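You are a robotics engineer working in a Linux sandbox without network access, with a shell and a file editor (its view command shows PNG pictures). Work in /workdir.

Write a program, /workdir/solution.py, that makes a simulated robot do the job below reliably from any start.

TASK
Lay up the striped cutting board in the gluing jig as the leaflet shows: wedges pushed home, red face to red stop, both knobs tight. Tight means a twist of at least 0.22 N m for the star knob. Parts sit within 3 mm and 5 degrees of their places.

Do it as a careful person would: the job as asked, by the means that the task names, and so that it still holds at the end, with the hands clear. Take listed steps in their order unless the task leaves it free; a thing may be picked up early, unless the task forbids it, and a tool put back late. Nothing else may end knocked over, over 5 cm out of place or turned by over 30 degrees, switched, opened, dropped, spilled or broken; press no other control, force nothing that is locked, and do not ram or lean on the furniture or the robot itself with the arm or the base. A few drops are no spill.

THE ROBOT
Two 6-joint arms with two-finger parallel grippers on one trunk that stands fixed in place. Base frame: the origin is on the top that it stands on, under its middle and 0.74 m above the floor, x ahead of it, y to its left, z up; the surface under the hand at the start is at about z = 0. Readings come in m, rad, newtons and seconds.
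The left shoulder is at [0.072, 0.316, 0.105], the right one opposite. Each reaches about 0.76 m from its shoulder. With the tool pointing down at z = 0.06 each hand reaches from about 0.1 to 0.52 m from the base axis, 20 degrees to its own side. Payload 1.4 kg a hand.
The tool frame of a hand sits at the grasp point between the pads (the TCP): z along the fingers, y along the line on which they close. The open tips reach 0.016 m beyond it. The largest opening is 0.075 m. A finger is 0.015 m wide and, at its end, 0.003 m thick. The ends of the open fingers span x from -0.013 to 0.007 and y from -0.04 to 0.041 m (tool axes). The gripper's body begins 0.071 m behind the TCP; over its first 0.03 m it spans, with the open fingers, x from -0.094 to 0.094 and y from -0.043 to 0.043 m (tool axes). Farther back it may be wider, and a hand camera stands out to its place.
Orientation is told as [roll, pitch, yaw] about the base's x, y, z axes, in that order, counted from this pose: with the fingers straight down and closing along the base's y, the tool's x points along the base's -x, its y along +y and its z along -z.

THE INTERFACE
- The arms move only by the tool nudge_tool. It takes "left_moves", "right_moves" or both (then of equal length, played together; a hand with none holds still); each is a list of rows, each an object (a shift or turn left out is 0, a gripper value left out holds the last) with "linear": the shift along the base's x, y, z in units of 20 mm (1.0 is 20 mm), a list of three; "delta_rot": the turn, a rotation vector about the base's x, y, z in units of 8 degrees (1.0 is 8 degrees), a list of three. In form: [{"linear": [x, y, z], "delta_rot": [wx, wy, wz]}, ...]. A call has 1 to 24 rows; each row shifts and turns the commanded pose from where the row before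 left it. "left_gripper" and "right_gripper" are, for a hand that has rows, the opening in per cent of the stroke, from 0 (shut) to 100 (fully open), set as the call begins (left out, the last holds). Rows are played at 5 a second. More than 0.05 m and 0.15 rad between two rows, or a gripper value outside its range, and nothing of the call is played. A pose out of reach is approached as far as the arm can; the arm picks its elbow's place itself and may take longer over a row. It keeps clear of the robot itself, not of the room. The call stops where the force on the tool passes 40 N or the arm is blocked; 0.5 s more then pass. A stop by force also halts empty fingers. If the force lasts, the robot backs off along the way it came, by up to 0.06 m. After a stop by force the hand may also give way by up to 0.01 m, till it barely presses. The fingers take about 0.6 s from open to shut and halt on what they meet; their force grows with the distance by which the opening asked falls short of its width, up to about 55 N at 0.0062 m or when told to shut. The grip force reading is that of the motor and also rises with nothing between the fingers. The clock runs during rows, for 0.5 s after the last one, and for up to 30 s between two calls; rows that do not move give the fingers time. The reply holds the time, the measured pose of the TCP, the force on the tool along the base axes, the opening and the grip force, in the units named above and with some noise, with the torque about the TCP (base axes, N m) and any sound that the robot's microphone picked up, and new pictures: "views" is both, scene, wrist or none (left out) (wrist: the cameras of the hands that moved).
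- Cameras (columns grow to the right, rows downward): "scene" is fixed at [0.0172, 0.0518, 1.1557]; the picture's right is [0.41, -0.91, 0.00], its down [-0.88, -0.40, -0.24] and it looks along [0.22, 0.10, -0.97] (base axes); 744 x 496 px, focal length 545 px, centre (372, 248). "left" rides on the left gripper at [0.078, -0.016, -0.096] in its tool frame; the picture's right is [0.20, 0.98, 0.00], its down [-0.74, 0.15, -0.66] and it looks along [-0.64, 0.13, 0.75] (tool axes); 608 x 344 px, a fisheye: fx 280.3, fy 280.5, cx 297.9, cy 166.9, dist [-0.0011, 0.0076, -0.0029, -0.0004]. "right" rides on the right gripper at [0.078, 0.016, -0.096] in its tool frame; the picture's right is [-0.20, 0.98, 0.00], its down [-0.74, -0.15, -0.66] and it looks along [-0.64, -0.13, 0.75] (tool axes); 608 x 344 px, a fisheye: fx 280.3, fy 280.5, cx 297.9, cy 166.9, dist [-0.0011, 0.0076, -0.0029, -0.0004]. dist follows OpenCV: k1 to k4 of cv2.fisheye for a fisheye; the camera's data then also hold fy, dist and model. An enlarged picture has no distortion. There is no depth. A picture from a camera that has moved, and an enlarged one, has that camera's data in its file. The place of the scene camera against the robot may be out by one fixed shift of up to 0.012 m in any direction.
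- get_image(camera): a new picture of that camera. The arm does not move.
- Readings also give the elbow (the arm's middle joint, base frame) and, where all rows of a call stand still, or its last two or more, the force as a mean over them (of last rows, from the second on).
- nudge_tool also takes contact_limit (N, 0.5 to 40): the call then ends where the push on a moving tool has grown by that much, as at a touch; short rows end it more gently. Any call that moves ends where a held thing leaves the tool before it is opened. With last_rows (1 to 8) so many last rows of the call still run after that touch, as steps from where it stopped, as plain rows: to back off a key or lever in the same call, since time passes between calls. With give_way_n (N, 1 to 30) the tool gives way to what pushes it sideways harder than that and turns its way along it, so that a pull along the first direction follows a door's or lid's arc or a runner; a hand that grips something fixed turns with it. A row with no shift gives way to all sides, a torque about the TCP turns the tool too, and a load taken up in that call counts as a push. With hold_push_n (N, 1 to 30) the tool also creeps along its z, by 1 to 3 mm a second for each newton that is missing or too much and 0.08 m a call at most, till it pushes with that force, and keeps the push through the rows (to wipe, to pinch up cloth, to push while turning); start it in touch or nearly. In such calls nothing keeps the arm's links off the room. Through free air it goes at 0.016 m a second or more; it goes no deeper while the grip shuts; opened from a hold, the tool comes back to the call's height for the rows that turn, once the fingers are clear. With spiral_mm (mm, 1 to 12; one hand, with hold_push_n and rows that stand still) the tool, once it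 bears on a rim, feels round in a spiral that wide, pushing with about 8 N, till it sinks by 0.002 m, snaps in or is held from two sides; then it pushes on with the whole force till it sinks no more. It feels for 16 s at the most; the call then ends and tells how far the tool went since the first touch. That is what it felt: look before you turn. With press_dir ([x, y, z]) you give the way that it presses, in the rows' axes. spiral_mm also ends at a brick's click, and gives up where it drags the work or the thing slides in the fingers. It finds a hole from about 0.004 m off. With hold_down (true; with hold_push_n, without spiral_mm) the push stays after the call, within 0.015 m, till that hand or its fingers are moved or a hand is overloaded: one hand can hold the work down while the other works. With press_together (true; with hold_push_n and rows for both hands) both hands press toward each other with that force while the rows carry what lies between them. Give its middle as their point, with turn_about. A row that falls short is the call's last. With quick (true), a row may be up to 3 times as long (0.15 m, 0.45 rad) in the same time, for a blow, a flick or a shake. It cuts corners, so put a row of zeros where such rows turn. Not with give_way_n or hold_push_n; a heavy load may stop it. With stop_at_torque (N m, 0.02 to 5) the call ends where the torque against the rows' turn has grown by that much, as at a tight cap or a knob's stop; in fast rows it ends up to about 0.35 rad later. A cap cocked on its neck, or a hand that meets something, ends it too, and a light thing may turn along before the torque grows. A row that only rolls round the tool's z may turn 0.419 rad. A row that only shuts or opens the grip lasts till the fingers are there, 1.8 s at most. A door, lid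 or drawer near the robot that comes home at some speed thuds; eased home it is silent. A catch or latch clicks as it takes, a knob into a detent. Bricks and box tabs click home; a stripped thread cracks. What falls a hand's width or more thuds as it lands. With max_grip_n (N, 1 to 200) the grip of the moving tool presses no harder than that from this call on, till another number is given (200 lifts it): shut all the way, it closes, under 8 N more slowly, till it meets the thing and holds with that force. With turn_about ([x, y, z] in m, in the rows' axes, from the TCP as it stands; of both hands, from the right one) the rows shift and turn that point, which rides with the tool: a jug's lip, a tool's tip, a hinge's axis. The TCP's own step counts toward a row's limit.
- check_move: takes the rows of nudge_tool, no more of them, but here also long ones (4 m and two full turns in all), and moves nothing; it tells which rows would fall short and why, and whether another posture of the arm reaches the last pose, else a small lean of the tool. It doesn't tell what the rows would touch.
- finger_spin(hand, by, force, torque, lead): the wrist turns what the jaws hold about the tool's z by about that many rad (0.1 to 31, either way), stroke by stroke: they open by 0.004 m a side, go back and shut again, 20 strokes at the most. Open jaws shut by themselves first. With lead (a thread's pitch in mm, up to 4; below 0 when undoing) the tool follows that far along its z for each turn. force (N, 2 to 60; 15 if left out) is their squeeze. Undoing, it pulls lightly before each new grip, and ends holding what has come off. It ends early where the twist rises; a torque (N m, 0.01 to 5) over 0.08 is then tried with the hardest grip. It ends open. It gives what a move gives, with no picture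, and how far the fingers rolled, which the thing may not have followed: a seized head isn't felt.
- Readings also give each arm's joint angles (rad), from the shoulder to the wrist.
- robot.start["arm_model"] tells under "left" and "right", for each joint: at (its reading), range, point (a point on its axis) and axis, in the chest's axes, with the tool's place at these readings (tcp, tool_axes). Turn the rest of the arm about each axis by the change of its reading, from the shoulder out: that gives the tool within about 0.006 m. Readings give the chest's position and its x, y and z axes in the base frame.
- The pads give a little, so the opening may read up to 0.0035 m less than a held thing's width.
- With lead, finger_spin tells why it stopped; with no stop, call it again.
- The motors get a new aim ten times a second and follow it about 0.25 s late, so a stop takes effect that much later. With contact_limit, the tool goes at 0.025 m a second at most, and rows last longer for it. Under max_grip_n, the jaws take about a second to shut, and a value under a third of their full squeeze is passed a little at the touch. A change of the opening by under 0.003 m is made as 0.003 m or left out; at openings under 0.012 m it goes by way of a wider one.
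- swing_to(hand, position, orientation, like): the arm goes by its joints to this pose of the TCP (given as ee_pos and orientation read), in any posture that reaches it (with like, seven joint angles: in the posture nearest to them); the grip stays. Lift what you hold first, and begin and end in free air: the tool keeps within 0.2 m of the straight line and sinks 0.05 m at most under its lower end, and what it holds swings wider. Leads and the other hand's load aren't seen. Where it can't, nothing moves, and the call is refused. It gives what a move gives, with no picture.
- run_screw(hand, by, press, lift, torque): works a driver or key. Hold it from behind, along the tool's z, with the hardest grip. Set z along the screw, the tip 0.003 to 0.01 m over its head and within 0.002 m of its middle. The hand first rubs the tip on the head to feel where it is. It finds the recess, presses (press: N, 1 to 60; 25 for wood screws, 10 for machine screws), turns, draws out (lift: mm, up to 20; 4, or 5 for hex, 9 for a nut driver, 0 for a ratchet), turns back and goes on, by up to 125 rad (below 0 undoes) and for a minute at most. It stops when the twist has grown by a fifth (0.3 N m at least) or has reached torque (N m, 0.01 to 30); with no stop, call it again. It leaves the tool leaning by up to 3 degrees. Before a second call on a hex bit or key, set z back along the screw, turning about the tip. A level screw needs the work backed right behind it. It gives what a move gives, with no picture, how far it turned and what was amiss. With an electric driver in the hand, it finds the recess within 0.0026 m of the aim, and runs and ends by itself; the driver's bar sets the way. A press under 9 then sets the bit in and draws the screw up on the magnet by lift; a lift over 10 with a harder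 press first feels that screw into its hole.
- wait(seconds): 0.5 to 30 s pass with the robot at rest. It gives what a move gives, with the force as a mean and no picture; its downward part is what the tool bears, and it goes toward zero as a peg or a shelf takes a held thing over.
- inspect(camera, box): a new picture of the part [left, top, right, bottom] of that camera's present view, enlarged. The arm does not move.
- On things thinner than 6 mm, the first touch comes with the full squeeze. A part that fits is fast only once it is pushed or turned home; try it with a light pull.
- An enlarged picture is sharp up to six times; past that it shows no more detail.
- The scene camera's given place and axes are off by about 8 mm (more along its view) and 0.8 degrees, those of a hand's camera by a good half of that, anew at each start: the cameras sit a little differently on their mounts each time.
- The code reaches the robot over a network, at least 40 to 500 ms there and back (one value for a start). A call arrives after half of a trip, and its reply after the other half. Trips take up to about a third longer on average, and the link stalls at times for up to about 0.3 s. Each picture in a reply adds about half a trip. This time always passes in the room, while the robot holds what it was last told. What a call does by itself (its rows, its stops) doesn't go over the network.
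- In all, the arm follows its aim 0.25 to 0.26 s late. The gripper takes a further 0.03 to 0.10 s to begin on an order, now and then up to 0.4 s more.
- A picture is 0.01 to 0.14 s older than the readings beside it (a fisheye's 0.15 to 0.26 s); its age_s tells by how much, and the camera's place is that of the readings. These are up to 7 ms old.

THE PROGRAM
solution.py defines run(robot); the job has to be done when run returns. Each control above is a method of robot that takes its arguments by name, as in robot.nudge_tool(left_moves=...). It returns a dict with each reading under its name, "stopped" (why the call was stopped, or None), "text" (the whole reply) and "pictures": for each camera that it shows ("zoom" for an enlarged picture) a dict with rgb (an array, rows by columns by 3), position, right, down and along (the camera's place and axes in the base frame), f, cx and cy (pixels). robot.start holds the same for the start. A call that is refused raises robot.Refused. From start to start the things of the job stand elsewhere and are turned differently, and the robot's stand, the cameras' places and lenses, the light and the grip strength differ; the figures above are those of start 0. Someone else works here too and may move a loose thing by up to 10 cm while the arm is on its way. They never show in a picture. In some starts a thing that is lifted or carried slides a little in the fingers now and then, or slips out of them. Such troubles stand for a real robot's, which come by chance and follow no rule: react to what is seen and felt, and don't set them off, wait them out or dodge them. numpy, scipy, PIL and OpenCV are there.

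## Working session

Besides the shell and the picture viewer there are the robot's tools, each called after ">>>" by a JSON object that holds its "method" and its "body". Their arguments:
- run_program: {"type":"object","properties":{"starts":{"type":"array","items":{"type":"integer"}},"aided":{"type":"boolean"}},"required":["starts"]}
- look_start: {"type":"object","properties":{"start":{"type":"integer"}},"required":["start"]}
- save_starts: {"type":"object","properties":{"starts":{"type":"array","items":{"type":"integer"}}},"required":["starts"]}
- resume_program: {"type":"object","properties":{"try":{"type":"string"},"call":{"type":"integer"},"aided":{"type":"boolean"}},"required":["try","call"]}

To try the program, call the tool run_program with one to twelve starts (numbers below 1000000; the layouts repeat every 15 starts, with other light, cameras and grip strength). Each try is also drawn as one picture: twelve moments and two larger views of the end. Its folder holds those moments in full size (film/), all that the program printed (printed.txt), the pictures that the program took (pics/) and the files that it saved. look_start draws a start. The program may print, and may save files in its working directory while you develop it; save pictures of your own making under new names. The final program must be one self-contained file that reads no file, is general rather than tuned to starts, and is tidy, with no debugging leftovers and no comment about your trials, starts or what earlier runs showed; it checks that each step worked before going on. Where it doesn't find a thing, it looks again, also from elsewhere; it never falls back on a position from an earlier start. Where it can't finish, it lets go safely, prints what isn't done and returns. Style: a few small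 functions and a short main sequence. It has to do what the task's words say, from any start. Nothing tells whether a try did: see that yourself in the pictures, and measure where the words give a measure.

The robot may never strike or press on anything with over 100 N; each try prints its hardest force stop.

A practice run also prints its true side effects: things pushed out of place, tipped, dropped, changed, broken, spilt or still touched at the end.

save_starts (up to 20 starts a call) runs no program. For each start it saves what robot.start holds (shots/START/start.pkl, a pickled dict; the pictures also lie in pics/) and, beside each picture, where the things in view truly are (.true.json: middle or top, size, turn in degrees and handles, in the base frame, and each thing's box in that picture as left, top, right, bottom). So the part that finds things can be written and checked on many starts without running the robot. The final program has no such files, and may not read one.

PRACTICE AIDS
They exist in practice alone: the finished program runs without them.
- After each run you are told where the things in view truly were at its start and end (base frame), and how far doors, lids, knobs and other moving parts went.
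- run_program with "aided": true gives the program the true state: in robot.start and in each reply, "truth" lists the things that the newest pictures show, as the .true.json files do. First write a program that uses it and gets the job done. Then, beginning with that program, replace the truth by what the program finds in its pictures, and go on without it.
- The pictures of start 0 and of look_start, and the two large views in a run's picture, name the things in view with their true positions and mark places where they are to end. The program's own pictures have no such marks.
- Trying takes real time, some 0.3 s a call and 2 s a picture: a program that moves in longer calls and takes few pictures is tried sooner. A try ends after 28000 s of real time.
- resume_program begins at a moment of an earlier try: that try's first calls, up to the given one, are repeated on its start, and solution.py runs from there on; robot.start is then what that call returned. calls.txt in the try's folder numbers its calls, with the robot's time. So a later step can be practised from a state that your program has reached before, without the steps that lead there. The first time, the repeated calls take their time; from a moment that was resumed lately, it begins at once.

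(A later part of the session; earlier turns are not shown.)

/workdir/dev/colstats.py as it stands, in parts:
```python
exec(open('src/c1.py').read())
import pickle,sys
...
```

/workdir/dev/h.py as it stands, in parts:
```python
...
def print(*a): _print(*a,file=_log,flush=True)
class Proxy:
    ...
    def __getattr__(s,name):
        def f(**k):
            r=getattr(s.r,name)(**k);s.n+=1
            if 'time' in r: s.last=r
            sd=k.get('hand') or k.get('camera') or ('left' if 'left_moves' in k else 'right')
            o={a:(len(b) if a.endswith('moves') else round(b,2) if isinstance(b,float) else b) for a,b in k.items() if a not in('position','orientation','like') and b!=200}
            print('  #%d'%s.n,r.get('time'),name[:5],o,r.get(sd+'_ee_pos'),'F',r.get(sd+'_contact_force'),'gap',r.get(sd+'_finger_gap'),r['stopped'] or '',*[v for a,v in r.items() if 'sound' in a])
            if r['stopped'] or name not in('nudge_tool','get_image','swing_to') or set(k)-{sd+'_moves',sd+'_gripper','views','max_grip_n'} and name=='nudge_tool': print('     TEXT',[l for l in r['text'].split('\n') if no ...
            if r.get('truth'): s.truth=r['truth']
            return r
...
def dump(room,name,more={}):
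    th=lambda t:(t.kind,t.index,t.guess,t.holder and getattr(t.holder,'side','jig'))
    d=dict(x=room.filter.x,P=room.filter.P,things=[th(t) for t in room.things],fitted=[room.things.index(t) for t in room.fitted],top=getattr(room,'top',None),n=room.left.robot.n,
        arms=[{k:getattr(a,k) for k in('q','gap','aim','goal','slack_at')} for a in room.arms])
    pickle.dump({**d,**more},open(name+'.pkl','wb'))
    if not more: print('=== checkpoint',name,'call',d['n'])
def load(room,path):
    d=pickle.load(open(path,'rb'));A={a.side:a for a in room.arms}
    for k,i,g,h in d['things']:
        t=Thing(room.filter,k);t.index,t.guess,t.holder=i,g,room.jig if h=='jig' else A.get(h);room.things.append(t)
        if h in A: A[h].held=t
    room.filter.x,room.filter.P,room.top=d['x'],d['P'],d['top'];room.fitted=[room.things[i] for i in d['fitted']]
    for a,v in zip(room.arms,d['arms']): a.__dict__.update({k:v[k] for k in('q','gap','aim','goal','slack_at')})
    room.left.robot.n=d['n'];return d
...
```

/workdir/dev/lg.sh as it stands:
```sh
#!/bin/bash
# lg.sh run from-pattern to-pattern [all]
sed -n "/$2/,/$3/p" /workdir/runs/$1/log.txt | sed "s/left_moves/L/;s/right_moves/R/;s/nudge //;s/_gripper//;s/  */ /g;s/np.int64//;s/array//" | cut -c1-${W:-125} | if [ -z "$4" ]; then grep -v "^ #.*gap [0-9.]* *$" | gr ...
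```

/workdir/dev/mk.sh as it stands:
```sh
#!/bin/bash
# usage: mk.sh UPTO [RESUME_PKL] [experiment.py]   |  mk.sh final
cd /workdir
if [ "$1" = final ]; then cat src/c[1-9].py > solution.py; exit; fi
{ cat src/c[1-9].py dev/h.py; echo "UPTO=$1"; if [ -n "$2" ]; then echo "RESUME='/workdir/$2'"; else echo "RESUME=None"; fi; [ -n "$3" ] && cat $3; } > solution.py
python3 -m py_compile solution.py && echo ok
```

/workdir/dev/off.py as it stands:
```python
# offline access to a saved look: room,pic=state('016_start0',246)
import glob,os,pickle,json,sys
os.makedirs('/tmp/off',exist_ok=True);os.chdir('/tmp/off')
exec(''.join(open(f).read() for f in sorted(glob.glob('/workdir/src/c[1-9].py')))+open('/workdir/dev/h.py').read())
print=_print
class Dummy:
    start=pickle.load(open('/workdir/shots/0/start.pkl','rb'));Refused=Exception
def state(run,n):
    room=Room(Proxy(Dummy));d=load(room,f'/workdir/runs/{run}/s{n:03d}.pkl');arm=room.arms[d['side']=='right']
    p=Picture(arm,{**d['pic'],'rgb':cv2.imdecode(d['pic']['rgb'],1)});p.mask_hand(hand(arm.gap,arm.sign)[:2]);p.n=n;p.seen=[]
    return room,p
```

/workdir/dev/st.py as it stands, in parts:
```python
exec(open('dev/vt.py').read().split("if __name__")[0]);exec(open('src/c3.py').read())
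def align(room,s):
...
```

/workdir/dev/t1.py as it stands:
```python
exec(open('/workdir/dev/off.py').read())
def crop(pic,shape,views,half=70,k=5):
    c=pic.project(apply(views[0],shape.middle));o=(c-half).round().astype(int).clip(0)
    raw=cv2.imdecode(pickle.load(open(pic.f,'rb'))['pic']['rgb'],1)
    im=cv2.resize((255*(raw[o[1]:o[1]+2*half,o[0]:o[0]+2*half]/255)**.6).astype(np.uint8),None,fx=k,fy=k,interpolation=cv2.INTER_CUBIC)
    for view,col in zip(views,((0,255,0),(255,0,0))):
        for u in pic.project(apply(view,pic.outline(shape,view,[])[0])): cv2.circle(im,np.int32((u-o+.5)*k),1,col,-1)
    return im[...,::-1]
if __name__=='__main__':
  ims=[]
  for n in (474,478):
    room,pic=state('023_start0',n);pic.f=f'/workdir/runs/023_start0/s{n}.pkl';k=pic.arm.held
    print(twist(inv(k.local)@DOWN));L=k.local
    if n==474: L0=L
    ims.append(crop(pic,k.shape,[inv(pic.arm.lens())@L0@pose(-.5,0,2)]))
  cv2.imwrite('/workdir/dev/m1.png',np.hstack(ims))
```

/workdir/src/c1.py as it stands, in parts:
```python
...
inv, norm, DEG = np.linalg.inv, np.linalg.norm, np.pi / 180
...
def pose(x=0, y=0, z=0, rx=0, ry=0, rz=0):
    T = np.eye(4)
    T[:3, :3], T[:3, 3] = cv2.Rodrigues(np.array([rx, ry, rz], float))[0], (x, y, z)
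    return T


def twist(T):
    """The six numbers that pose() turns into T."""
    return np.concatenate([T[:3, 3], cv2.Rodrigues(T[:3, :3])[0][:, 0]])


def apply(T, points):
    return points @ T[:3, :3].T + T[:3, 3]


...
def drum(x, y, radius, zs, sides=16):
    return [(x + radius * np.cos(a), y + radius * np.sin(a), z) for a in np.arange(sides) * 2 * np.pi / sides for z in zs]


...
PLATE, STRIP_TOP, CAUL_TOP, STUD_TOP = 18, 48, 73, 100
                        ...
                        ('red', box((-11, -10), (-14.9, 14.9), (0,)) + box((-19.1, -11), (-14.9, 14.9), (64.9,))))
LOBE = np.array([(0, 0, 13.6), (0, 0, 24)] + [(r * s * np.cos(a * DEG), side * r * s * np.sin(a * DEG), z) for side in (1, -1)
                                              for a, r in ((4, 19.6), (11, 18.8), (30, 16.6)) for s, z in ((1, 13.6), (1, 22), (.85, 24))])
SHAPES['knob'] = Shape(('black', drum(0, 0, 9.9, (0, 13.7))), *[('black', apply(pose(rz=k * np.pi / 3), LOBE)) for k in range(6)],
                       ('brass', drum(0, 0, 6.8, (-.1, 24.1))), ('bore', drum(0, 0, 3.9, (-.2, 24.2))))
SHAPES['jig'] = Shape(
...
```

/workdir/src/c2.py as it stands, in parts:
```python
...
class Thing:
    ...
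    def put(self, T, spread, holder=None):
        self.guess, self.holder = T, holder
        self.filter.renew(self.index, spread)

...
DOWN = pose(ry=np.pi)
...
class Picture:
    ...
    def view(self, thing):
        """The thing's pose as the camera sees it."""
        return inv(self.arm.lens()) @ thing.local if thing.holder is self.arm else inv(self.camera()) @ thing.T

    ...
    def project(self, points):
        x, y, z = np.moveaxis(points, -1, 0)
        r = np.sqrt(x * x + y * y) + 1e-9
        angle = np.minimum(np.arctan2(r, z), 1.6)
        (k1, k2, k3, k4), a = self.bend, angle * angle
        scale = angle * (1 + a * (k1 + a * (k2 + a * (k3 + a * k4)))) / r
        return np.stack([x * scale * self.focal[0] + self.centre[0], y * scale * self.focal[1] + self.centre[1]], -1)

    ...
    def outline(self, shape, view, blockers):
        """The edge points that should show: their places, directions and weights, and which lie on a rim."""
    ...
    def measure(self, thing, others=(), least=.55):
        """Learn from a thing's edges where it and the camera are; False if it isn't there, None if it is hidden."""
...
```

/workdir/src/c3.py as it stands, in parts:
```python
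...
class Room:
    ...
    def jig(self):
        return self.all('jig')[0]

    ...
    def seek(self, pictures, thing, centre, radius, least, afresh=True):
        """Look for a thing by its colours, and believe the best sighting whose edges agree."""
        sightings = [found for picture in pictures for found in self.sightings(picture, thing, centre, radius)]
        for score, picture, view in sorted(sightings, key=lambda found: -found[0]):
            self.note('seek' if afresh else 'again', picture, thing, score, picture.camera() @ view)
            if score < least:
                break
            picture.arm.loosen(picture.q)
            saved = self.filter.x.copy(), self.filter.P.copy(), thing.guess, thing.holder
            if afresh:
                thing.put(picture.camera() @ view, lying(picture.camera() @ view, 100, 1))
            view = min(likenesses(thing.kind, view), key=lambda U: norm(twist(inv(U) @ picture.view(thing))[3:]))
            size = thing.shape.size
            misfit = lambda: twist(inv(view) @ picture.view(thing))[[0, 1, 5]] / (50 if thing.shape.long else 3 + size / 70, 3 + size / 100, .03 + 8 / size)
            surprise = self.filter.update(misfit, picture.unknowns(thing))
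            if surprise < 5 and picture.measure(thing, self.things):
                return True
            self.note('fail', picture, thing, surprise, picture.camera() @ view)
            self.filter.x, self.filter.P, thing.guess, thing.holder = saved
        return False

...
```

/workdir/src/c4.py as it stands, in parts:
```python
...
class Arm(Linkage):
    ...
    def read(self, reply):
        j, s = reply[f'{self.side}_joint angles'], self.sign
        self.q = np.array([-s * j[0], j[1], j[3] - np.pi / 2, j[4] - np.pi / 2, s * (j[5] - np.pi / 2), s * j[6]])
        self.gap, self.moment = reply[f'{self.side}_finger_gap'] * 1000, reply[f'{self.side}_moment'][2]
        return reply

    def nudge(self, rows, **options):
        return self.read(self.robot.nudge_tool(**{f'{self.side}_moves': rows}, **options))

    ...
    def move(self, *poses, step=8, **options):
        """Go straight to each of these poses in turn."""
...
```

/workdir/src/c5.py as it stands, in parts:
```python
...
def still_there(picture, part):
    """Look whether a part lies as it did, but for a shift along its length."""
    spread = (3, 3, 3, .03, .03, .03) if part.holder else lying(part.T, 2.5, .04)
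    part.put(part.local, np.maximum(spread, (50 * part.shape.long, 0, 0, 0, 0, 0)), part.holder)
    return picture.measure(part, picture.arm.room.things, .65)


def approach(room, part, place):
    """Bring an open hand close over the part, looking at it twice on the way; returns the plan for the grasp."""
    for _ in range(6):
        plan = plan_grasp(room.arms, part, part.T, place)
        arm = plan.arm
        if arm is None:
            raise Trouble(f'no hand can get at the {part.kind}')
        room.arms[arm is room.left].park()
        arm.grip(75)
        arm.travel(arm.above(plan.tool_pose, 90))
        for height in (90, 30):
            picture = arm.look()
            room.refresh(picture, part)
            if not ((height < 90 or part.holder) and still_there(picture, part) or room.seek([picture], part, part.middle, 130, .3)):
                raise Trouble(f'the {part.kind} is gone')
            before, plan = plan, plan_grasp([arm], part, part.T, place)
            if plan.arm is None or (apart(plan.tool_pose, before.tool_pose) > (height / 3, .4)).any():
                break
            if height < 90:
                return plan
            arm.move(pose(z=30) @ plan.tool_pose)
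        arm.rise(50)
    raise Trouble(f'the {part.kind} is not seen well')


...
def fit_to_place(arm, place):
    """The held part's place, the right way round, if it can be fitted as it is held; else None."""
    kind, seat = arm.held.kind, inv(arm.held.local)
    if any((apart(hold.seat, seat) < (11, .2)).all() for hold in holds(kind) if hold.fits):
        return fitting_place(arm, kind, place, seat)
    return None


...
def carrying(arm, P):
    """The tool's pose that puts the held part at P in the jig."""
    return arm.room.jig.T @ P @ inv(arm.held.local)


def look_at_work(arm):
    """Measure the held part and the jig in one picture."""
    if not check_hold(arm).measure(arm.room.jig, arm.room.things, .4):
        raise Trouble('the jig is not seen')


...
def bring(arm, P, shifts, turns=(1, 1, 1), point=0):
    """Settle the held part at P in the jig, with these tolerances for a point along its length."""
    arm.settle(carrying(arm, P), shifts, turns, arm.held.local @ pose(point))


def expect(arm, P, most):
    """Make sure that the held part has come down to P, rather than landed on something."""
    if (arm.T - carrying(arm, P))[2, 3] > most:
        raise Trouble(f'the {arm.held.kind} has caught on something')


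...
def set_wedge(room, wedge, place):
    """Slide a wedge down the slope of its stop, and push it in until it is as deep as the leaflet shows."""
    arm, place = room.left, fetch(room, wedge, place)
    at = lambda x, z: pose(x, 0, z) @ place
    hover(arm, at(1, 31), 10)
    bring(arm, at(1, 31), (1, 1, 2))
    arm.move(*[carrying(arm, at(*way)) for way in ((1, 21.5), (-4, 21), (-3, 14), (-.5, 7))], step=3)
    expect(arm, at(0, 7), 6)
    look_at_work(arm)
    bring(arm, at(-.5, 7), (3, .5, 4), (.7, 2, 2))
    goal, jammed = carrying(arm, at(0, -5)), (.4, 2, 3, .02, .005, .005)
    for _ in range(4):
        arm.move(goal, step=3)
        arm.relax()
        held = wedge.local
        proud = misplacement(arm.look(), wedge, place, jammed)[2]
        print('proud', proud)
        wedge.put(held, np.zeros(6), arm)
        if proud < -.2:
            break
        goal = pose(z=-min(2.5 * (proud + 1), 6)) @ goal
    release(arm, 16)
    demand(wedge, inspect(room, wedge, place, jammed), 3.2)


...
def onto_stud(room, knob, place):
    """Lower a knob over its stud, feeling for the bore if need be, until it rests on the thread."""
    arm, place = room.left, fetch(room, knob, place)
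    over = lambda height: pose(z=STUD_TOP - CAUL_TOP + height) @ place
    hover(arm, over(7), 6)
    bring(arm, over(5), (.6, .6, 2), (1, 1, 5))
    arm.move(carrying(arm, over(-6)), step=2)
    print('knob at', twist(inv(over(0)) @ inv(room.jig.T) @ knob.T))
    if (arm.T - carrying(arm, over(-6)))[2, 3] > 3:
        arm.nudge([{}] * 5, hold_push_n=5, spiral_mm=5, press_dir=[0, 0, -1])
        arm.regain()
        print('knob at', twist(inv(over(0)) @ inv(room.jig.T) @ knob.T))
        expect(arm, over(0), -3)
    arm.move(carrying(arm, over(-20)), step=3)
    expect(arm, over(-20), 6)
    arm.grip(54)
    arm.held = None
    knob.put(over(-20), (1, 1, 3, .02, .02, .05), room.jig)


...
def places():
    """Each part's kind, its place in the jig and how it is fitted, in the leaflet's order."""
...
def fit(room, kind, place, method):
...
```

```bash
cd /workdir && W=135 dev/lg.sh 028_start0 "=== fit knob" "Trying again: the knob has" all | grep -v "TEXT \[\]\|^ miss\|^[<>] \(check\|rel\|free\|put\|hover\|pick\)" | awk '/^ #/{n++; if(n>12 && n<26 && !/views/) next} {print}' | head -90
```

```text
=== fit knob
> approach knob 
 #411 926.5 {'L': 23} [0.1923, 0.5906, 0.3088] F [0.2, -0.8, -3.3] gap 0.0745 
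 #412 928.2 {'R': 5, 'right': 100.0} [0.1849, -0.592, 0.3173] F [0.1, -0.1, -0.8] gap 0.075 
 #413 933.7 {'R': 24} [0.3877, -0.2458, 0.1133] F [-4.7, -1.2, -0.9] gap 0.075 
 #414 934.6 {'R': 1} [0.3881, -0.2454, 0.1132] F [-4.4, -0.5, -0.2] gap 0.075 
 #415 935.5 {'R': 1, 'views': 'wrist'} [0.3882, -0.2454, 0.1133] F [-5.3, -1.1, -1.1] gap 0.075 
 measure#415 tub False share 0.38 moved [-0.83 -0.45 -0.82 0.1 0.03 -0.22]
 seek #415 tub 0.27 [ 643.56 -303. ] 29
 measure#415 knob True share 0.94 moved [ 1.18 3.25 1.32 0.25 -0.28 0.35]
 seek #415 knob 0.62 [ 382.29 -248.69] -91
 measure#415 knob True share 0.91 moved [ 0.45 -0.02 -0.04 -0.01 -0. 16.35]
 #416 938.6 {'R': 10} [0.3892, -0.2429, 0.053] F [0.4, -1.2, 1.2] gap 0.075 
 #417 939.5 {'R': 1, 'views': 'wrist'} [0.3892, -0.2428, 0.0529] F [1.0, -0.4, 1.6] gap 0.075 
 measure#417 tub True share 0.85 moved [ 1.89 -1.59 4.35 -0.29 -0.46 -0.04]
 measure#417 knob False share 0.37 moved [0. 0. 0. 0. 0. 0.]
 seek #417 knob 0.50 [ 483.43 -296.96] 44
 measure#417 knob True share 0.81 moved [-1.23 -3.97 -0.93 -0.02 0.02 0.78]
< approach cpu 0.9 ('cost 26.2', 'right', ([ 0., 0., 24., 0., 0., 0.]), np.float64(65.2))
 #418 941.5 {'R': 5, 'right': 86.93} [0.389, -0.2426, 0.0524] F [-0.6, -0.3, 1.4] gap 0.0649 
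 #419 942.8 {'R': 3} [0.3868, -0.2422, 0.0447] F [3.5, -0.4, 0.2] gap 0.0649 
 #420 944.0 {'R': 3} [0.3866, -0.2423, 0.0448] F [0.2, -0.6, -1.3] gap 0.0649 
 #421 945.3 {'R': 3} [0.3861, -0.2427, 0.0462] F [-2.8, -0.3, -1.4] gap 0.0649 
 #422 946.6 {'R': 3} [0.3889, -0.2428, 0.0498] F [-3.5, 0.1, -1.5] gap 0.0649 
 settled 8 [-0.51 0.54 0.99 -0.23 -0.09 -0.28]
 #430 959.5 {'R': 1, 'views': 'wrist'} [0.3845, -0.2438, 0.097] F [-0.1, 0.4, -3.3] gap 0.0367 
 measure#430 knob True share 0.95 moved [-0.73 -0.39 0.33 0.2 1.84 -0.18]
 #432 964.3 {'R': 1, 'views': 'wrist'} [0.3701, -0.1379, 0.0996] F [4.8, 1.7, 0.6] gap 0.0367 
 measure#432 knob True share 0.92 moved [ 0.02 0. 0.09 0.04 -0.25 -0.11]
 measure#432 tub True share 0.64 moved [-0.96 -0.07 -1.03 0.05 0.14 -0.04]
 measure#432 knob True share 0.92 moved [ 1.33 0.05 0.67 0.04 -0.18 -0.02]
 #436 974.8 {'R': 12} [0.3654, -0.1413, 0.1082] F [0.3, 0.5, -2.0] gap 0.0529 
 #437 976.6 {'R': 5, 'right': 100.0} [0.3655, -0.1411, 0.109] F [2.2, 0.7, -1.1] gap 0.0748 
> approach knob 
 #438 982.3 {'R': 24} [0.2432, -0.5559, 0.273] F [3.4, -1.1, 2.1] gap 0.0748 
 #439 984.5 {'R': 7} [0.1891, -0.5918, 0.3102] F [3.8, 0.7, 1.1] gap 0.0748 
 #440 986.2 {'L': 5, 'left': 100.0} [0.1898, 0.5913, 0.3136] F [0.3, 0.1, -0.9] gap 0.0745 
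 #441 991.7 {'L': 24} [0.4155, -0.0726, 0.1486] F [-6.0, 7.1, -3.7] gap 0.0745 
 #442 993.4 {'L': 5} [0.3497, -0.1564, 0.1355] F [-3.3, 4.6, -2.1] gap 0.0745 
 #443 994.3 {'L': 1, 'views': 'wrist'} [0.3497, -0.1564, 0.1355] F [-1.8, 3.9, 1.0] gap 0.0745 
 measure#443 knob True share 0.97 moved [-0.63 -0.13 -1.29 0.06 0.12 -0.02]
 seek #443 knob 0.60 [ 362.39 -144. ] -8
 measure#443 knob False share 0.42 moved [ 0. -0. 0. 0. 0. 0.]
 fail #443 knob 0.00 [ 362.39 -144. ] -8
Trying again: the knob is gone
> approach knob 
 #444 996.6 {'L': 5, 'left': 100.0} [0.3497, -0.1565, 0.1354] F [-2.4, 3.7, 0.4] gap 0.0745 
 #445 997.5 {'L': 1, 'views': 'wrist'} [0.3497, -0.1565, 0.1353] F [-1.9, 2.4, -1.1] gap 0.0745 
 measure#445 knob True share 0.98 moved [ 0.12 -0.07 0.03 -0.01 -0.01 0.03]
 seek #445 knob 0.66 [ 362.23 -143.78] 91
 measure#445 knob True share 0.91 moved [-0.13 0.3 0.41 0.07 -0.02 -9.74]
 #446 1000.6 {'L': 10} [0.3541, -0.1582, 0.0691] F [-6.3, 7.8, -1.9] gap 0.0745 
 #447 1001.5 {'L': 1, 'views': 'wrist'} [0.3542, -0.1582, 0.0691] F [-5.2, 7.9, -3.3] gap 0.0745 
 measure#447 tub True share 0.73 moved [ 1.94 -0.21 0.34 -0.11 0.04 0.16]
 measure#447 knob True share 0.86 moved [-0.05 -0.02 -0.2 0.03 0.02 0. ]
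 measure#447 knob True share 0.88 moved [ 0.39 0.34 0.52 0.06 -0.02 -0.29]
< approach cpu 0.9 ('cost 2.6', 'left', ([ -3.42, 0. , 23.4 , 0. , -20. , 0. ]), np.float64(65.2))
 #448 1003.8 {'L': 5, 'left': 86.93} [0.3548, -0.1581, 0.0695] F [-2.1, 2.3, 0.1] gap 0.0655 
 #449 1005.2 {'L': 3} [0.3543, -0.154, 0.052] F [0.0, -1.6, -0.2] gap 0.0655 
 #450 1006.5 {'L': 3} [0.3609, -0.158, 0.0655] F [2.3, -4.5, 0.4] gap 0.0655 
 #451 1007.7 {'L': 3} [0.361, -0.1579, 0.0657] F [2.9, -7.2, 0.0] gap 0.0655 
 #452 1009.0 {'L': 3} [0.3593, -0.1549, 0.0629] F [4.5, -9.3, 1.0] gap 0.0655 
 settled 4 [-0.96 -0.04 -0.64 0.3 -0.19 0.02]
 #453 1010.9 {'L': 6} [0.3589, -0.1553, 0.0393] F [4.9, -7.9, 1.2] gap 0.0655 
 #454 1012.9 {'L': 5, 'left': 0.0} [0.3588, -0.1548, 0.039] F [3.2, -6.0, -0.7] gap 0.0367 
 #455 1015.8 {'L': 11} [0.3612, -0.1556, 0.1095] F [1.2, -2.9, -0.8] gap 0.0367 
 #456 1016.7 {'L': 1, 'views': 'wrist'} [0.3611, -0.1555, 0.1096] F [2.0, -2.9, -1.5] gap 0.0367 
 measure#456 knob True share 0.98 moved [-3.14 0.27 2.62 0.17 0.95 0.03]
 #457 1020.5 {'L': 15} [0.2478, 0.224, 0.1845] F [1.2, -0.3, 2.5] gap 0.0367 
 #458 1022.8 {'L': 8} [0.2473, 0.2236, 0.1414] F [1.9, -0.2, 2.3] gap 0.0367 
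 #459 1023.6 {'L': 1, 'views': 'wrist'} [0.2473, 0.2236, 0.1413] F [2.8, -1.2, 2.6] gap 0.0367 
 measure#459 knob True share 1.00 moved [-0.26 -0.07 0.13 -0.05 0.1 -0.01]
 measure#459 jig True share 0.94 moved [-1.2 0.67 -1.27 -0.06 0.25 0.07]
 #460 1025.4 {'L': 4} [0.2466, 0.2238, 0.1328] F [2.2, -1.5, 1.0] gap 0.0367 
 #461 1026.6 {'L': 3} [0.2475, 0.224, 0.1324] F [0.6, -2.4, 1.8] gap 0.0367 
 settled 2 [ 0.27 -0.37 -1.52 -0.04 0.32 -0.11]
 #462 1028.9 {'L': 8} [0.2469, 0.224, 0.1302] F [-1.9, -1.7, 10.0] gap 0.0367 
knob at [ 0.26 -0.44 1.12 -0. -0.02 0. ]
 #463 1045.0 {'L': 5, 'hold_push_n': 5, 'spiral_mm': 5, 'press_dir': [0, 0, -1]} [0.2421, 0.2092, 0.123] F [0.4, 0.2, 1.7] gap 0.0367 
 TEXT ['the left tool went since the first touch: [-0.0038, -0.0117, -0.0081]']
 #464 1045.8 {'L': 1} [0.2421, 0.2093, 0.1229] F [1.0, 0.5, 1.2] gap 0.0367 
 #465 1046.7 swing {'hand': 'left'} [0.2424, 0.2097, 0.123] F [0.4, 0.5, -0.2] gap 0.0367 
knob at [ 1.6 -13.9 -5.94 0.01 -0.03 -0. ]
 #466 1049.2 {'L': 9} [0.2423, 0.2139, 0.1188] F [-4.4, -3.3, 12.5] gap 0.0367 
Trying again: the knob has caught on something
```

```bash
cd /workdir && cat > dev/t2.py <<'E'
exec(open('/workdir/dev/t1.py').read().split("if __name__")[0])
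ims=[]
for f in sorted(glob.glob('/workdir/runs/028_start0/s4[5-9]*.pkl')):
    n=int(f[-7:-4]);room,pic=state('028_start0',n);pic.f=f;tr=pickle.load(open(f,'rb'))['truth'];k=pic.arm.held
    if not k: continue
    L=k.local;k.put(L,(2,.7,2,.01,.03,.007),pic.arm);pic.measure(k,room.things);r=pic.measure(room.jig,room.things,.4)
    t=[t for t in tr if 'knob' in t['name']][0]
    print(n,'before',twist(inv(L)@DOWN)[:3],'est',apply(inv(room.jig.T),k.middle),twist(inv(room.jig.T)@k.T)[3:]/DEG,'true',np.array(t['centre'])*1000-(435.2,230,0),t['tilt'])
    if r and len(ims)<2: ims.append(crop(pic,k.shape,[pic.view(k)]));
    if r and len(ims)<2: 
        im=ims[0].copy();o=(pic.project(apply(pic.view(k),k.shape.middle))-70).round()
        for u in pic.project(apply(pic.view(room.jig),pic.outline(room.jig.shape,pic.view(room.jig),[])[0])): cv2.circle(im,np.int32((u-o+.5)*5),1,(0,0,255),-1)
        ims=[im,im[:,:10]]
cv2.imwrite('/workdir/dev/m1.png',np.hstack(ims))
E
OMP_NUM_THREADS=1 python3 dev/t2.py | grep -v measure
```

```text
456 before [-3.76  0.   24.05] est [ -68.22 -371.04   84.33] [ -2.58  -3.06 -39.38] true [ -66.2 -372.    81. ] 5
459 before [-0.98 -0.2  21.42] est [-188.74   -1.01  124.65] [  0.05   0.6  -22.38] true [-186.2   -2.   123. ] 1
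471 before [-0.76 -0.15 21.29] est [-189.37   -0.8   122.65] [  0.15   0.95 -22.39] true [-187.2   -2.   121. ] 0
484 before [-1.05 -0.22 21.39] est [-191.03   -0.86  125.3 ] [ -0.18   0.35 -22.44] true [-189.2   -1.   124. ] 1
```

View /workdir/dev/m1.png

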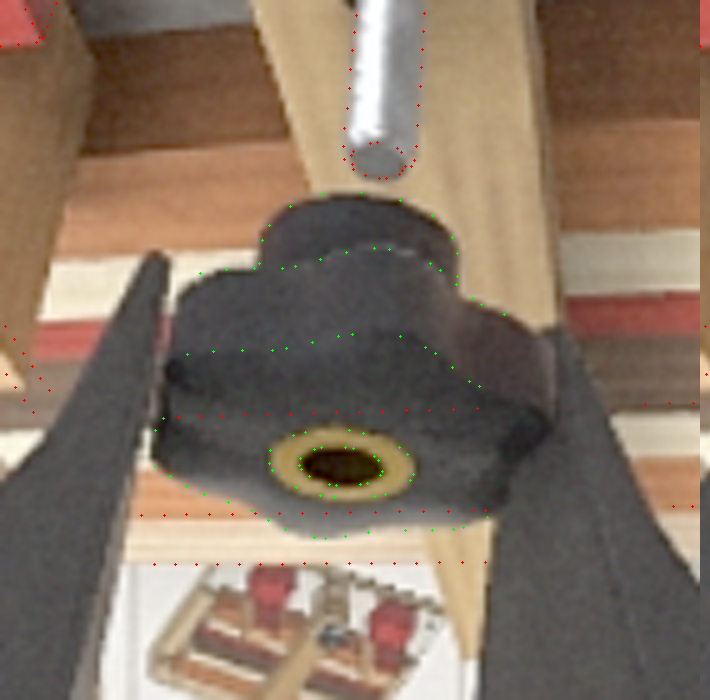

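```bash
cd /workdir && python3 - <<'E'
def sub(f,a,b):
    s=open(f).read();assert a in s,(f,a);open(f,'w').write(s.replace(a,b))
sub('src/c1.py',"((4, 19.6), (11, 18.8), (30, 16.6)) for s, z in ((1, 13.6), (1, 22), (.85, 24))","((4, 20), (11, 19.1), (30, 16.9)) for s, z in ((1, 13.6), (1, 22.2), (.85, 24.2))")
sub('src/c1.py',"[(0, 0, 13.6), (0, 0, 24)]","[(0, 0, 13.6), (0, 0, 24.2)]")
sub('src/c1.py',"drum(0, 0, 9.9, (0, 13.7))","drum(0, 0, 10.1, (-.2, 13.7))")
sub('src/c1.py',"drum(0, 0, 6.8, (-.1, 24.1))), ('bore', drum(0, 0, 3.9, (-.2, 24.2))","drum(0, 0, 6.9, (-.3, 24.3))), ('bore', drum(0, 0, 4, (-.4, 24.4))")
sub('src/c3.py',"3 + size / 100, .03 + 8 / size)","3 + size / 100, .3 if thing.kind == 'knob' else .03 + 8 / size)")
sub('src/c5.py',"if not ((height < 90 or part.holder) and still_there(picture, part) or","if not (still_there(picture, part) or")
sub('src/c5.py',"if proud < -.2:","if proud < 1:")
sub('src/c5.py',"min(2.5 * (proud + 1), 6)","min(2.5 * proud, 6)")
s=open('src/c5.py').read()
a=s.index("    arm.move(carrying(arm, over(-6)), step=2)");b=s.index("    arm.move(carrying(arm, over(-20)), step=3)")
s=s[:a]+'''    for radius in (0, 1.5, 2.5, 3.5, 4.5):
        circle = [pose(radius * np.cos(a), radius * np.sin(a)) for a in np.linspace(0, 2 * np.pi, 16 if radius else 0)]
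        arm.move(*[carrying(arm, shift @ over(-5)) for shift in circle + [pose()]], step=2)
        print('knob at', radius, twist(inv(over(0)) @ inv(room.jig.T) @ knob.T))
        if (arm.T - carrying(arm, over(0)))[2, 3] < -2:
            break
    expect(arm, over(0), -2)
'''+s[b:]
open('src/c5.py','w').write(s)
E
OMP_NUM_THREADS=1 python3 dev/t2.py | grep -v measure
cat > dev/x1.py <<'E'
def tru(a):
    r=a.nudge([{}],views='wrist');print('   T','F',r['left_contact_force'],[(np.array(t['centre'])*1000-(247,230,12),t['tilt']) for t in r.get('truth',[]) if 'knob' in t['name']][:1]);return r
def experiment(room):
    arm=room.left;knob=arm.held;kind,place,_=places()[9]
    outward = (inv(room.jig.T @ place) @ room.left.base)[:2, 3] * -1
    place=fit_to_place(arm,place@pose(rz=np.arctan2(outward[1], outward[0])))
    look_at_work(arm)
    for off in ((0,0),(2,0),(0,-2.5),(-2.5,1)):
        print('OFFSET',off)
        over = lambda height: pose(*off,z=STUD_TOP - CAUL_TOP + height) @ place
        bring(arm, over(5), (.6, .6, 2), (1, 1, 5));tru(arm)
        for radius in (0, 1.5, 2.5, 3.5, 4.5):
            circle = [pose(radius * np.cos(a), radius * np.sin(a)) for a in np.linspace(0, 2 * np.pi, 16 if radius else 0)]
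            arm.move(*[carrying(arm, shift @ over(-5)) for shift in circle + [pose()]], step=2)
            print('knob at', radius, twist(inv(over(0)) @ inv(room.jig.T) @ knob.T));tru(arm)
            if (arm.T - carrying(arm, over(0)))[2, 3] < -2: break
        else:
            for a in (-30,-60,0):
                arm.move(carrying(arm,over(-5)@pose(rz=a*DEG)),step=30);print('knob at turn', a, twist(inv(over(0)) @ inv(room.jig.T) @ knob.T));tru(arm)
        arm.move(carrying(arm,over(8)),step=3);look_at_work(arm)
    fit(room,*places()[9]);dump(room,'c10');fit(room,*places()[10]);dump(room,'c11')
E
dev/mk.sh 11 runs/028_start0/s459.pkl dev/x1.py
```

```text
456 before [-3.76  0.   24.05] est [ -66.78 -371.96   83.37] [ -2.61  -3.09 -39.39] true [ -66.2 -372.    81. ] 5
459 before [-0.98 -0.2  21.42] est [-187.06   -1.43  123.52] [  0.     0.66 -22.36] true [-186.2   -2.   123. ] 1
471 before [-0.76 -0.15 21.29] est [-187.66   -1.23  121.49] [  0.07   1.12 -22.38] true [-187.2   -2.   121. ] 0
484 before [-1.05 -0.22 21.39] est [-189.22   -1.32  124.12] [ -0.17   0.43 -22.43] true [-189.2   -1.   124. ] 1
ok
```

>>> {"method": "resume_program", "body": {"try": "028_start0", "call": 459, "aided": true}}

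```text
start 0: the program ran to its end; ended at 1761 s after 338 calls; force stops 0; side effects: none; picture: runs/029_start0/film.png
truly, at the start (base frame, m): cherry strip middle [0.308, 0.511, 0.015], turned -74.0 degrees; maple strip middle [0.231, -0.075, 0.015], turned 96.0 degrees; walnut strip middle [0.142, 0.052, 0.015], turned -89.0 degrees; padauk strip middle [0.232, 0.544, 0.015], turned -91.0 degrees; maple strip middle [0.521, 0.519, 0.015], turned 179.0 degrees; cherry strip middle [0.188, 0.405, 0.015], turned 88.0 degrees; wedge middle [0.453, -0.183, 0.033], turned -151.0 degrees; wedge middle [0.409, -0.042, 0.033], turned 90.0 degrees; oak caul middle [0.334, -0.06, 0.013], turned 0.0 degrees; star knob middle [0.387, -0.244, 0.012], turned 105.0 degrees; star knob middle [0.495, -0.294, 0.012], turned -11.0 degrees; lid middle [0.637, -0.26, 0.088], turned -90.0 degrees; hand cleaner tub middle [0.637, -0.26, 0.045], turned -90.0 degrees
truly, at the end (base frame, m): cherry strip middle [0.421, 0.229, 0.033], turned 90.0 degrees; maple strip middle [0.398, 0.231, 0.033], turned 90.0 degrees; walnut strip middle [0.374, 0.229, 0.033], turned -90.0 degrees; padauk strip middle [0.352, 0.23, 0.033], turned 90.0 degrees; maple strip middle [0.336, 0.231, 0.033], turned 90.0 degrees; cherry strip middle [0.313, 0.229, 0.033], turned -90.0 degrees; wedge middle [0.28, 0.15, 0.06], turned -90.0 degrees; oak caul middle [0.347, 0.23, 0.061], turned 89.0 degrees; star knob middle [0.247, 0.23, 0.084], turned 57.0 degrees; star knob middle [0.449, 0.23, 0.092], turned 14.0 degrees; leaflet middle [0.594, 0.2, 0.133], turned -95.0 degrees; narrow rail middle [0.172, -0.691, 0.01], turned -89.0 degrees; wide rail middle [0.172, -0.774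, 0.01], turned -91.0 degrees; narrow rail middle [0.172, -0.862, 0.01], turned -88.0 degrees
FAIL Trouble('the knob does not get into its place')
fitted 10 calls 797 cpu 10
```

```bash
cd /workdir; grep -E "^OFFSET|^   T|OFF|Trying|knob at|^way|Error|^Trouble|TEXT \['|^< approach" runs/029_start0/log.txt | sed 's/  */ /g' | cut -c1-130
```

```text
OFFSET (0, 0)
 T F [1.8, -3.2, 1.7] [(array([ 0., 0., 103.]), 1)]
knob at 0 [-0.87 -0.11 -4.56 -0. 0. 0. ]
 T F [1.2, -1.3, 3.1] [(array([ 0., 0., 95.]), 1)]
OFFSET (2, 0)
 T F [0.6, -1.4, 0.9] [(array([ 2., -1., 103.]), 1)]
knob at 0 [-1.19 -0.02 0.92 -0.01 -0. 0. ]
 T F [-0.3, -1.7, 6.8] [(array([ 2., 0., 100.]), 2)]
knob at 1.5 [-0.17 -0.07 0.77 -0. -0.01 0.01]
 T F [1.2, -1.7, 6.6] [(array([ 2., 0., 100.]), 2)]
knob at 2.5 [ 0.2 0.12 0.48 0. -0.01 0. ]
 T F [0.7, 0.2, 7.2] [(array([ 3., -1., 100.]), 2)]
knob at 3.5 [ 1.23 -0.1 0.69 -0. -0.01 0. ]
 T F [0.1, 0.2, 6.4] [(array([ 3., -1., 100.]), 2)]
knob at 4.5 [ 3.02 -0.93 0.72 -0. -0.02 -0. ]
 T F [1.2, 0.2, 5.1] [(array([ 5., -2., 100.]), 2)]
knob at turn -30 [ 4.16 -3.16 -0.12 0. -0.02 -0.52]
 T F [-3.2, -0.7, 4.4] [(array([ 5., -6., 100.]), 3)]
knob at turn -60 [ 4.01 -4.25 0.19 -0. -0.02 -1.04]
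 T F [-3.7, -1.8, 4.7] [(array([ 4., -7., 100.]), 3)]
knob at turn 0 [ 5.64 3.59 0.78 0.02 -0.03 0.01]
 T F [0.5, 1.4, 8.6] [(array([ 9., 2., 101.]), 3)]
OFFSET (0, -2.5)
 T F [-1.4, -0.3, -3.9] [(array([ 0., -4., 104.]), 2)]
knob at 0 [-1.74 -0.54 -0.34 -0. -0. 0.01]
 T F [-1.7, -1.1, 9.2] [(array([ -1., -4., 100.]), 2)]
knob at 1.5 [-0.42 -1.43 -0.02 -0. 0. -0. ]
 T F [-0.5, 0.1, 9.2] [(array([ 0., -4., 100.]), 2)]
knob at 2.5 [ 0.84 -1.37 -0.18 -0.01 -0. 0.01]
 T F [0.8, 0.0, 8.1] [(array([ 2., -5., 100.]), 2)]
knob at 3.5 [ 1.78 -0.53 0.24 -0.01 -0.01 0. ]
 T F [-0.1, -0.3, 8.5] [(array([ 2., -5., 100.]), 2)]
knob at 4.5 [ 3.32 -0.18 0.22 -0. -0.02 0. ]
 T F [1.0, -1.1, 6.9] [(array([ 4., -5., 100.]), 2)]
knob at turn -30 [ 4.76 -2.83 0.03 -0.01 -0.02 -0.52]
 T F [-4.4, -0.1, 4.6] [(array([ 4., -8., 101.]), 3)]
knob at turn -60 [ 3.48 -3.22 -0.33 -0. -0.02 -1.04]
 T F [-4.6, -1.2, 5.7] [(array([ 2., -9., 100.]), 3)]
knob at turn 0 [ 5.98 2.9 0.3 0.01 -0.03 0.01]
 T F [0.6, 1.3, 6.4] [(array([ 8., -2., 100.]), 3)]
OFFSET (-2.5, 1)
 T F [0.7, -1.6, -1.1] [(array([ -1., 0., 104.]), 1)]
knob at 0 [ 0.04 0.08 0.12 0. -0.01 -0. ]
 T F [-0.8, -1.8, 7.8] [(array([ -2., 0., 100.]), 2)]
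knob at 1.5 [ 1.72 0.81 -8.68 0. 0.02 0. ]
 T F [0.4, 0.5, -0.8] [(array([ 0., 0., 91.]), 0)]
knob at 0 [-0.82 -0.23 -4.19 0. -0. 0. ]
way (0, 60, -60)
 OFF knob [ 0.3 0.2 -1.53 -0.16 0.21 -13.87] ('true', [0.247, 0.23, 0.084], 57.0, 0)
< approach cpu 0.6 ('cost 26.6', 'right', array([ 0., 0., 24., 0., 0., 0.]), np.float64(65.2))
< approach cpu 1.0 ('cost 2.5', 'left', array([ -3.42, 0. , 23.4 , 0. , -20. , 0. ]), np.float64(65.2))
knob at 0 [-2.21 -1.03 -1.35 0.01 -0.01 0. ]
knob at 1.5 [-2.53 0.89 -1.08 0. -0.02 -0.01]
knob at 2.5 [-1.7 0.6 0.06 -0. -0.01 -0.01]
knob at 3.5 [ -1.96 0.12 -10.45 -0.01 0. -0.01]
way (0, 60, -60)
 TEXT ['stopped in row 4 (left hand): the held thing left the tool; the commanded pose is now the measured one']
Trying again: the left arm stopped: stopped in row 4 (left hand): the held thing left the tool; the commanded pose is now the meas
Trying again: the knob is gone
Trying again: the knob is gone
Trying again: the knob is gone
```

```bash
cd /workdir && grep -E "^way|^   turn" runs/029_start0/log.txt | awk '/way/{printf "\n%s\n",$0;next}{printf "%s:%.2f/%.1f ",$2,$3,$4}' | fold -w 200; echo; tac runs/029_start0/log.txt | sed -n '/left the tool/,/^way/p' | tac | grep -v "TEXT \[\]" | sed 's/  */ /g;s/nudge //;s/left_moves/L/' | cut -c1-140 | tail -42
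```

```text
way (0, 60, -60)
40:0.08/36.4 -10:0.08/36.4 -60:0.08/36.4 40:0.08/36.0 -10:0.12/36.0 -60:0.09/35.9 40:0.12/35.7 -10:0.14/35.7 -60:0.16/35.7 40:0.08/35.5 -10:0.15/35.5 -60:0.11/35.7 40:0.10/35.9 -10:0.11/35.9 -60:0.14/
35.9 40:0.10/35.9 -10:0.12/35.9 -60:0.10/35.9 40:0.12/36.0 -10:0.13/36.0 -60:0.11/36.0 40:0.09/36.0 -10:0.10/36.0 -60:0.10/35.9 40:0.09/36.0 -10:0.08/36.0 -60:0.08/35.9 40:0.09/36.4 -10:0.14/36.2 -60:
0.09/36.2 40:0.10/36.4 -10:0.10/36.4 -60:0.09/36.4 40:0.10/36.4 -10:0.09/36.4 -60:0.11/36.4 40:0.08/36.6 -10:0.12/36.6 -60:0.06/36.6 40:0.10/36.6 -10:0.11/36.6 -60:0.13/36.6 40:0.08/36.6 -10:0.09/36.6
 -60:0.09/36.6 40:0.12/36.7 -10:0.12/36.7 -60:0.07/36.7 40:0.10/36.7 -10:0.08/36.7 -60:0.12/36.7 40:0.06/36.7 -10:0.12/36.7 -60:0.06/36.7 40:0.11/36.7 -10:0.12/36.7 -60:0.05/36.7 40:0.14/36.7 -10:0.09
/36.7 -60:0.08/36.7 40:0.09/36.9 -10:0.07/36.9 -60:0.15/36.7 40:0.21/36.7 -10:0.40/35.9 -20:0.70/35.7 -30:0.71/35.7 
way (0, 60, -60)
40:0.10/36.7 -10:0.11/36.7 -60:0.07/36.7 40:0.44/30.8 
way (0, 60, -60)
 #776 1719.4 {'L': 15} [0.4463, 0.2304, 0.0958] F [-7.1, -0.4, -2.1] gap 0.0537 
 miss [-3.71 0.45 -2.8 ] [-0.27 -0.33 -1.32] dq [ 0.03 -1.09 2.29 -1.56 -0.24 -1.35]
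 #777 1721.2 {'L': 5, 'left_gripper': 0.0} [0.4487, 0.2284, 0.0958] F [-3.0, -0.6, -0.2] gap 0.0367 
 #778 1723.1 {'L': 6} [0.4484, 0.2272, 0.095] F [-5.2, -0.1, -0.1] gap 0.0367 
 miss [-1.37 -2.1 -2.1 ] [-0.95 -0.84 0.11] dq [ 0.04 -1.35 2.55 -2.17 -0.85 0.08]
 turn 40 0.1 36.7 -0.6821835880603011
 #779 1726.0 {'L': 11} [0.4499, 0.2254, 0.0957] F [3.3, -1.5, 4.1] gap 0.0367 
 miss [-0.91 -2.59 -1.33] [-1.49 -0.57 -0.2 ] dq [ 0.14 -1.1 1.89 -1.67 -1.35 -0.33]
 turn -10 0.11 36.7 -0.27391531939354746
 #780 1728.8 {'L': 11} [0.4506, 0.2237, 0.0973] F [5.4, -2.3, 4.7] gap 0.0367 
 miss [-0.99 -2.41 -1.55] [-1.67 -0.33 -0.16] dq [ 0.25 -0.91 1.46 -1.34 -1.52 -0.4 ]
 turn -60 0.07 36.7 -0.2048841612706669
 #781 1730.1 {'L': 3} [0.4507, 0.2245, 0.0973] F [7.1, -2.2, 6.3] gap 0.0367 
 #782 1732.0 {'L': 5, 'left_gripper': 72.0} [0.4504, 0.225, 0.0953] F [5.2, -1.3, 5.0] gap 0.0537 
 #783 1737.4 {'L': 24} [0.447, 0.2313, 0.086] F [-2.2, -0.7, -2.4] gap 0.0537 
 #784 1738.3 {'L': 1} [0.447, 0.2313, 0.0861] F [-2.9, -0.2, -2.6] gap 0.0537 
 miss [ -2.66 1.77 -11.78] [ 0.49 0.69 -1.72] dq [-0.09 0.34 2.18 -1.79 0.44 -1.63]
 #785 1740.2 {'L': 5, 'left_gripper': 0.0} [0.4578, 0.237, 0.0864] F [-1.0, 1.2, -0.2] gap 0.0318 
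 #786 1742.0 {'L': 6} [0.4611, 0.2339, 0.086] F [-4.8, 0.0, 0.4] gap 0.0308 
 miss [ 11.14 4.74 -11.7 ] [ 1.41 -2.74 2.55] dq [ 0.32 -0.38 2.78 -4.98 1.78 2.2 ]
 turn 40 0.44 30.8 -2.802127430044349
 #787 1743.6 {'L': 4} [0.4745, 0.2392, 0.0903] F [0.1, 0.6, 0.6] gap 0.0 stopped in row 4 (left hand): the held thing left the tool; the com
 TEXT ['stopped in row 4 (left hand): the held thing left the tool; the commanded pose is now the measured one']
Trying again: the left arm stopped: stopped in row 4 (left hand): the held thing left the tool; the commanded pose is now the measured one
```

```bash
cd /workdir && sed -n '/checkpoint c10/,/#776/p' runs/029_start0/log.txt | grep -v "TEXT \[\]" | sed 's/  */ /g;s/nudge //;s/left_moves/L/' | grep -v "right_moves\|measure\|^[<>]" | sed -n '/left_gripper.: 100/,$p' | cut -c1-120 | awk 'NR>0' | tail -62
```

```text
 #740 1645.7 {'L': 5, 'left_gripper': 100.0} [0.1903, 0.597, 0.3085] F [-1.1, -0.6, -1.5] gap 0.0746 
 #741 1651.3 {'L': 24} [0.4601, -0.0453, 0.14] F [-2.2, 2.3, -0.6] gap 0.0746 
 #742 1652.8 {'L': 4} [0.4209, -0.1058, 0.1322] F [-0.6, 1.6, 0.9] gap 0.0746 
 #743 1653.7 {'L': 1, 'views': 'wrist'} [0.4209, -0.1058, 0.1321] F [-1.5, 1.9, 2.3] gap 0.0746 
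 #744 1656.8 {'L': 10} [0.4215, -0.103, 0.0636] F [-6.5, 7.2, -2.8] gap 0.0746 
 miss [-4.54 -0.24 -1.38] [-0.46 -0.47 -1.13] dq [-0.38 -2.59 5.2 -3.3 -0.22 -0.71]
 #745 1657.6 {'L': 1, 'views': 'wrist'} [0.4215, -0.1029, 0.0637] F [-7.0, 6.3, -2.9] gap 0.0746 
 #746 1660.0 {'L': 5, 'left_gripper': 86.93} [0.4223, -0.1031, 0.0654] F [-6.9, 6.9, -2.6] gap 0.0648 
 #747 1661.2 {'L': 3} [0.4216, -0.1014, 0.052] F [2.1, -2.3, 1.9] gap 0.0648 
 miss [-6.05 2.04 -6.89] [ 0.29 0.14 -1.21] dq [-0.36 -2.06 5.32 -2.96 -0.21 -0.83]
 #748 1662.5 {'L': 3} [0.425, -0.0977, 0.0512] F [-6.4, 6.3, -1.7] gap 0.0648 
 #749 1663.7 {'L': 3} [0.4239, -0.0976, 0.0479] F [-7.8, 7.9, -2.2] gap 0.0648 
 #750 1665.0 {'L': 3} [0.4238, -0.0978, 0.0477] F [-4.8, 3.7, -1.1] gap 0.0648 
 #751 1666.3 {'L': 3} [0.4212, -0.0956, 0.0375] F [-7.6, 7.4, -2.1] gap 0.0648 
 #752 1667.5 {'L': 3} [0.4212, -0.0956, 0.0444] F [3.2, -2.6, 2.9] gap 0.0648 
 #753 1668.8 {'L': 3} [0.4213, -0.0964, 0.0443] F [-0.5, 1.7, -0.6] gap 0.0648 
 #754 1670.0 {'L': 3} [0.4251, -0.1004, 0.048] F [2.7, -3.2, 0.8] gap 0.0648 
 #755 1671.3 {'L': 3} [0.4293, -0.1056, 0.0603] F [-2.3, 1.6, -2.1] gap 0.0648 
 settled 9 [-3.94 -0.16 0.35 0.26 -0.76 -0.33]
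 #756 1673.4 {'L': 7} [0.4202, -0.0964, 0.0306] F [5.1, -5.8, 5.1] gap 0.0648 
 miss [-6.7 6.77 -3.47] [0.99 1.47 0.32] dq [ 0.08 -0.84 2.1 0.47 -0.34 0.33]
 #757 1675.3 {'L': 5, 'left_gripper': 0.0} [0.4223, -0.0994, 0.0307] F [3.8, -4.6, 3.9] gap 0.0367 
 #758 1678.1 {'L': 11} [0.426, -0.1002, 0.1037] F [-0.6, 0.8, -3.2] gap 0.0367 
 miss [ -1.56 1.82 -13.79] [0.63 0.79 0.26] dq [ 0.02 -0.39 3.66 -2.27 -0.05 0.27]
 #759 1679.0 {'L': 1, 'views': 'wrist'} [0.4259, -0.1002, 0.1038] F [-1.1, 0.2, -2.3] gap 0.0367 
 #760 1682.5 {'L': 13} [0.4441, 0.2325, 0.172] F [4.7, -1.3, 2.0] gap 0.0367 
 #761 1684.8 {'L': 8} [0.4412, 0.2325, 0.1269] F [5.4, -1.9, 0.6] gap 0.0367 
 miss [-2.72 4.4 -9.48] [ 0.54 0.91 -0.08] dq [ 0.43 0.12 1.87 -0.99 0.19 -0.61]
 #762 1685.6 {'L': 1, 'views': 'wrist'} [0.4413, 0.2325, 0.1269] F [5.9, -1.4, 1.6] gap 0.0367 
 #763 1687.3 {'L': 4} [0.4407, 0.2332, 0.1247] F [5.1, -1.6, 3.6] gap 0.0367 
 miss [-1.22 3.16 -3.72] [ 0.32 0.13 -0.23] dq [ 0.33 -0.22 1.09 -0.69 0.09 -0.62]
 #764 1688.6 {'L': 3} [0.4407, 0.2316, 0.1243] F [1.4, 0.1, -0.3] gap 0.0367 
 #765 1689.8 {'L': 3} [0.4402, 0.2313, 0.1241] F [-1.9, 0.9, -2.3] gap 0.0367 
 #766 1691.1 {'L': 3} [0.4386, 0.2311, 0.1253] F [-3.5, 1.4, -2.8] gap 0.0367 
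 #767 1692.3 {'L': 3} [0.4409, 0.2305, 0.1293] F [-4.0, 2.1, -3.0] gap 0.0367 
 #768 1693.6 {'L': 3} [0.441, 0.2302, 0.1293] F [-3.9, 1.9, -2.2] gap 0.0367 
 #769 1694.9 {'L': 3} [0.4419, 0.229, 0.1306] F [-5.1, 2.2, -2.9] gap 0.0367 
 settled 7 [ 0.18 -0.72 2.19 0.33 -0.15 0.24]
 #770 1697.2 {'L': 8} [0.4398, 0.2287, 0.1227] F [1.0, 1.8, 10.7] gap 0.0367 
 miss [-2.51 -0.69 3.58] [ 0.24 -0.49 0.19] dq [-0.35 -0.94 0.41 0.08 0.49 0.4 ]
knob at 0 [-2.21 -1.03 -1.35 0.01 -0.01 0. ]
 #771 1701.6 {'L': 19} [0.4399, 0.2313, 0.1235] F [1.2, -1.3, 4.9] gap 0.0367 
 miss [-2.59 1.39 3.75] [ 0.04 -0.97 -0.31] dq [ 0.05 -1.51 1.15 -0.61 0.09 -0.41]
knob at 1.5 [-2.53 0.89 -1.08 0. -0.02 -0.01]
 #772 1706.5 {'L': 21} [0.4402, 0.2314, 0.1236] F [2.8, -0.7, 6.2] gap 0.0367 
 miss [-1.77 1.11 4.92] [-0.3 -0.79 -0.63] dq [ 0.22 -1.22 0.52 -0.15 -0.42 -0.75]
knob at 2.5 [-1.7 0.6 0.06 -0. -0.01 -0.01]
 #773 1711.4 {'L': 21} [0.4408, 0.2304, 0.1135] F [3.0, -0.7, 0.7] gap 0.0367 
 miss [-1.86 0.69 -5.44] [-0.29 0.13 -0.68] dq [ 0.22 -0.31 1.61 -1.24 -0.6 -0.75]
knob at 3.5 [ -1.96 0.12 -10.45 -0.01 0. -0.01]
 #774 1713.7 {'L': 8} [0.4405, 0.2296, 0.1039] F [3.7, -0.6, 6.9] gap 0.0367 
 miss [-2.04 -0.37 0.02] [-0.45 0.04 -0.73] dq [ 0.13 -0.46 0.57 -0.16 -0.72 -0.65]
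 #775 1715.5 {'L': 5, 'left_gripper': 72.0} [0.4395, 0.2297, 0.0997] F [1.0, -1.2, 2.2] gap 0.0537 
way (0, 60, -60)
 #776 1719.4 {'L': 15} [0.4463, 0.2304, 0.0958] F [-7.1, -0.4, -2.1] gap 0.0537 
```

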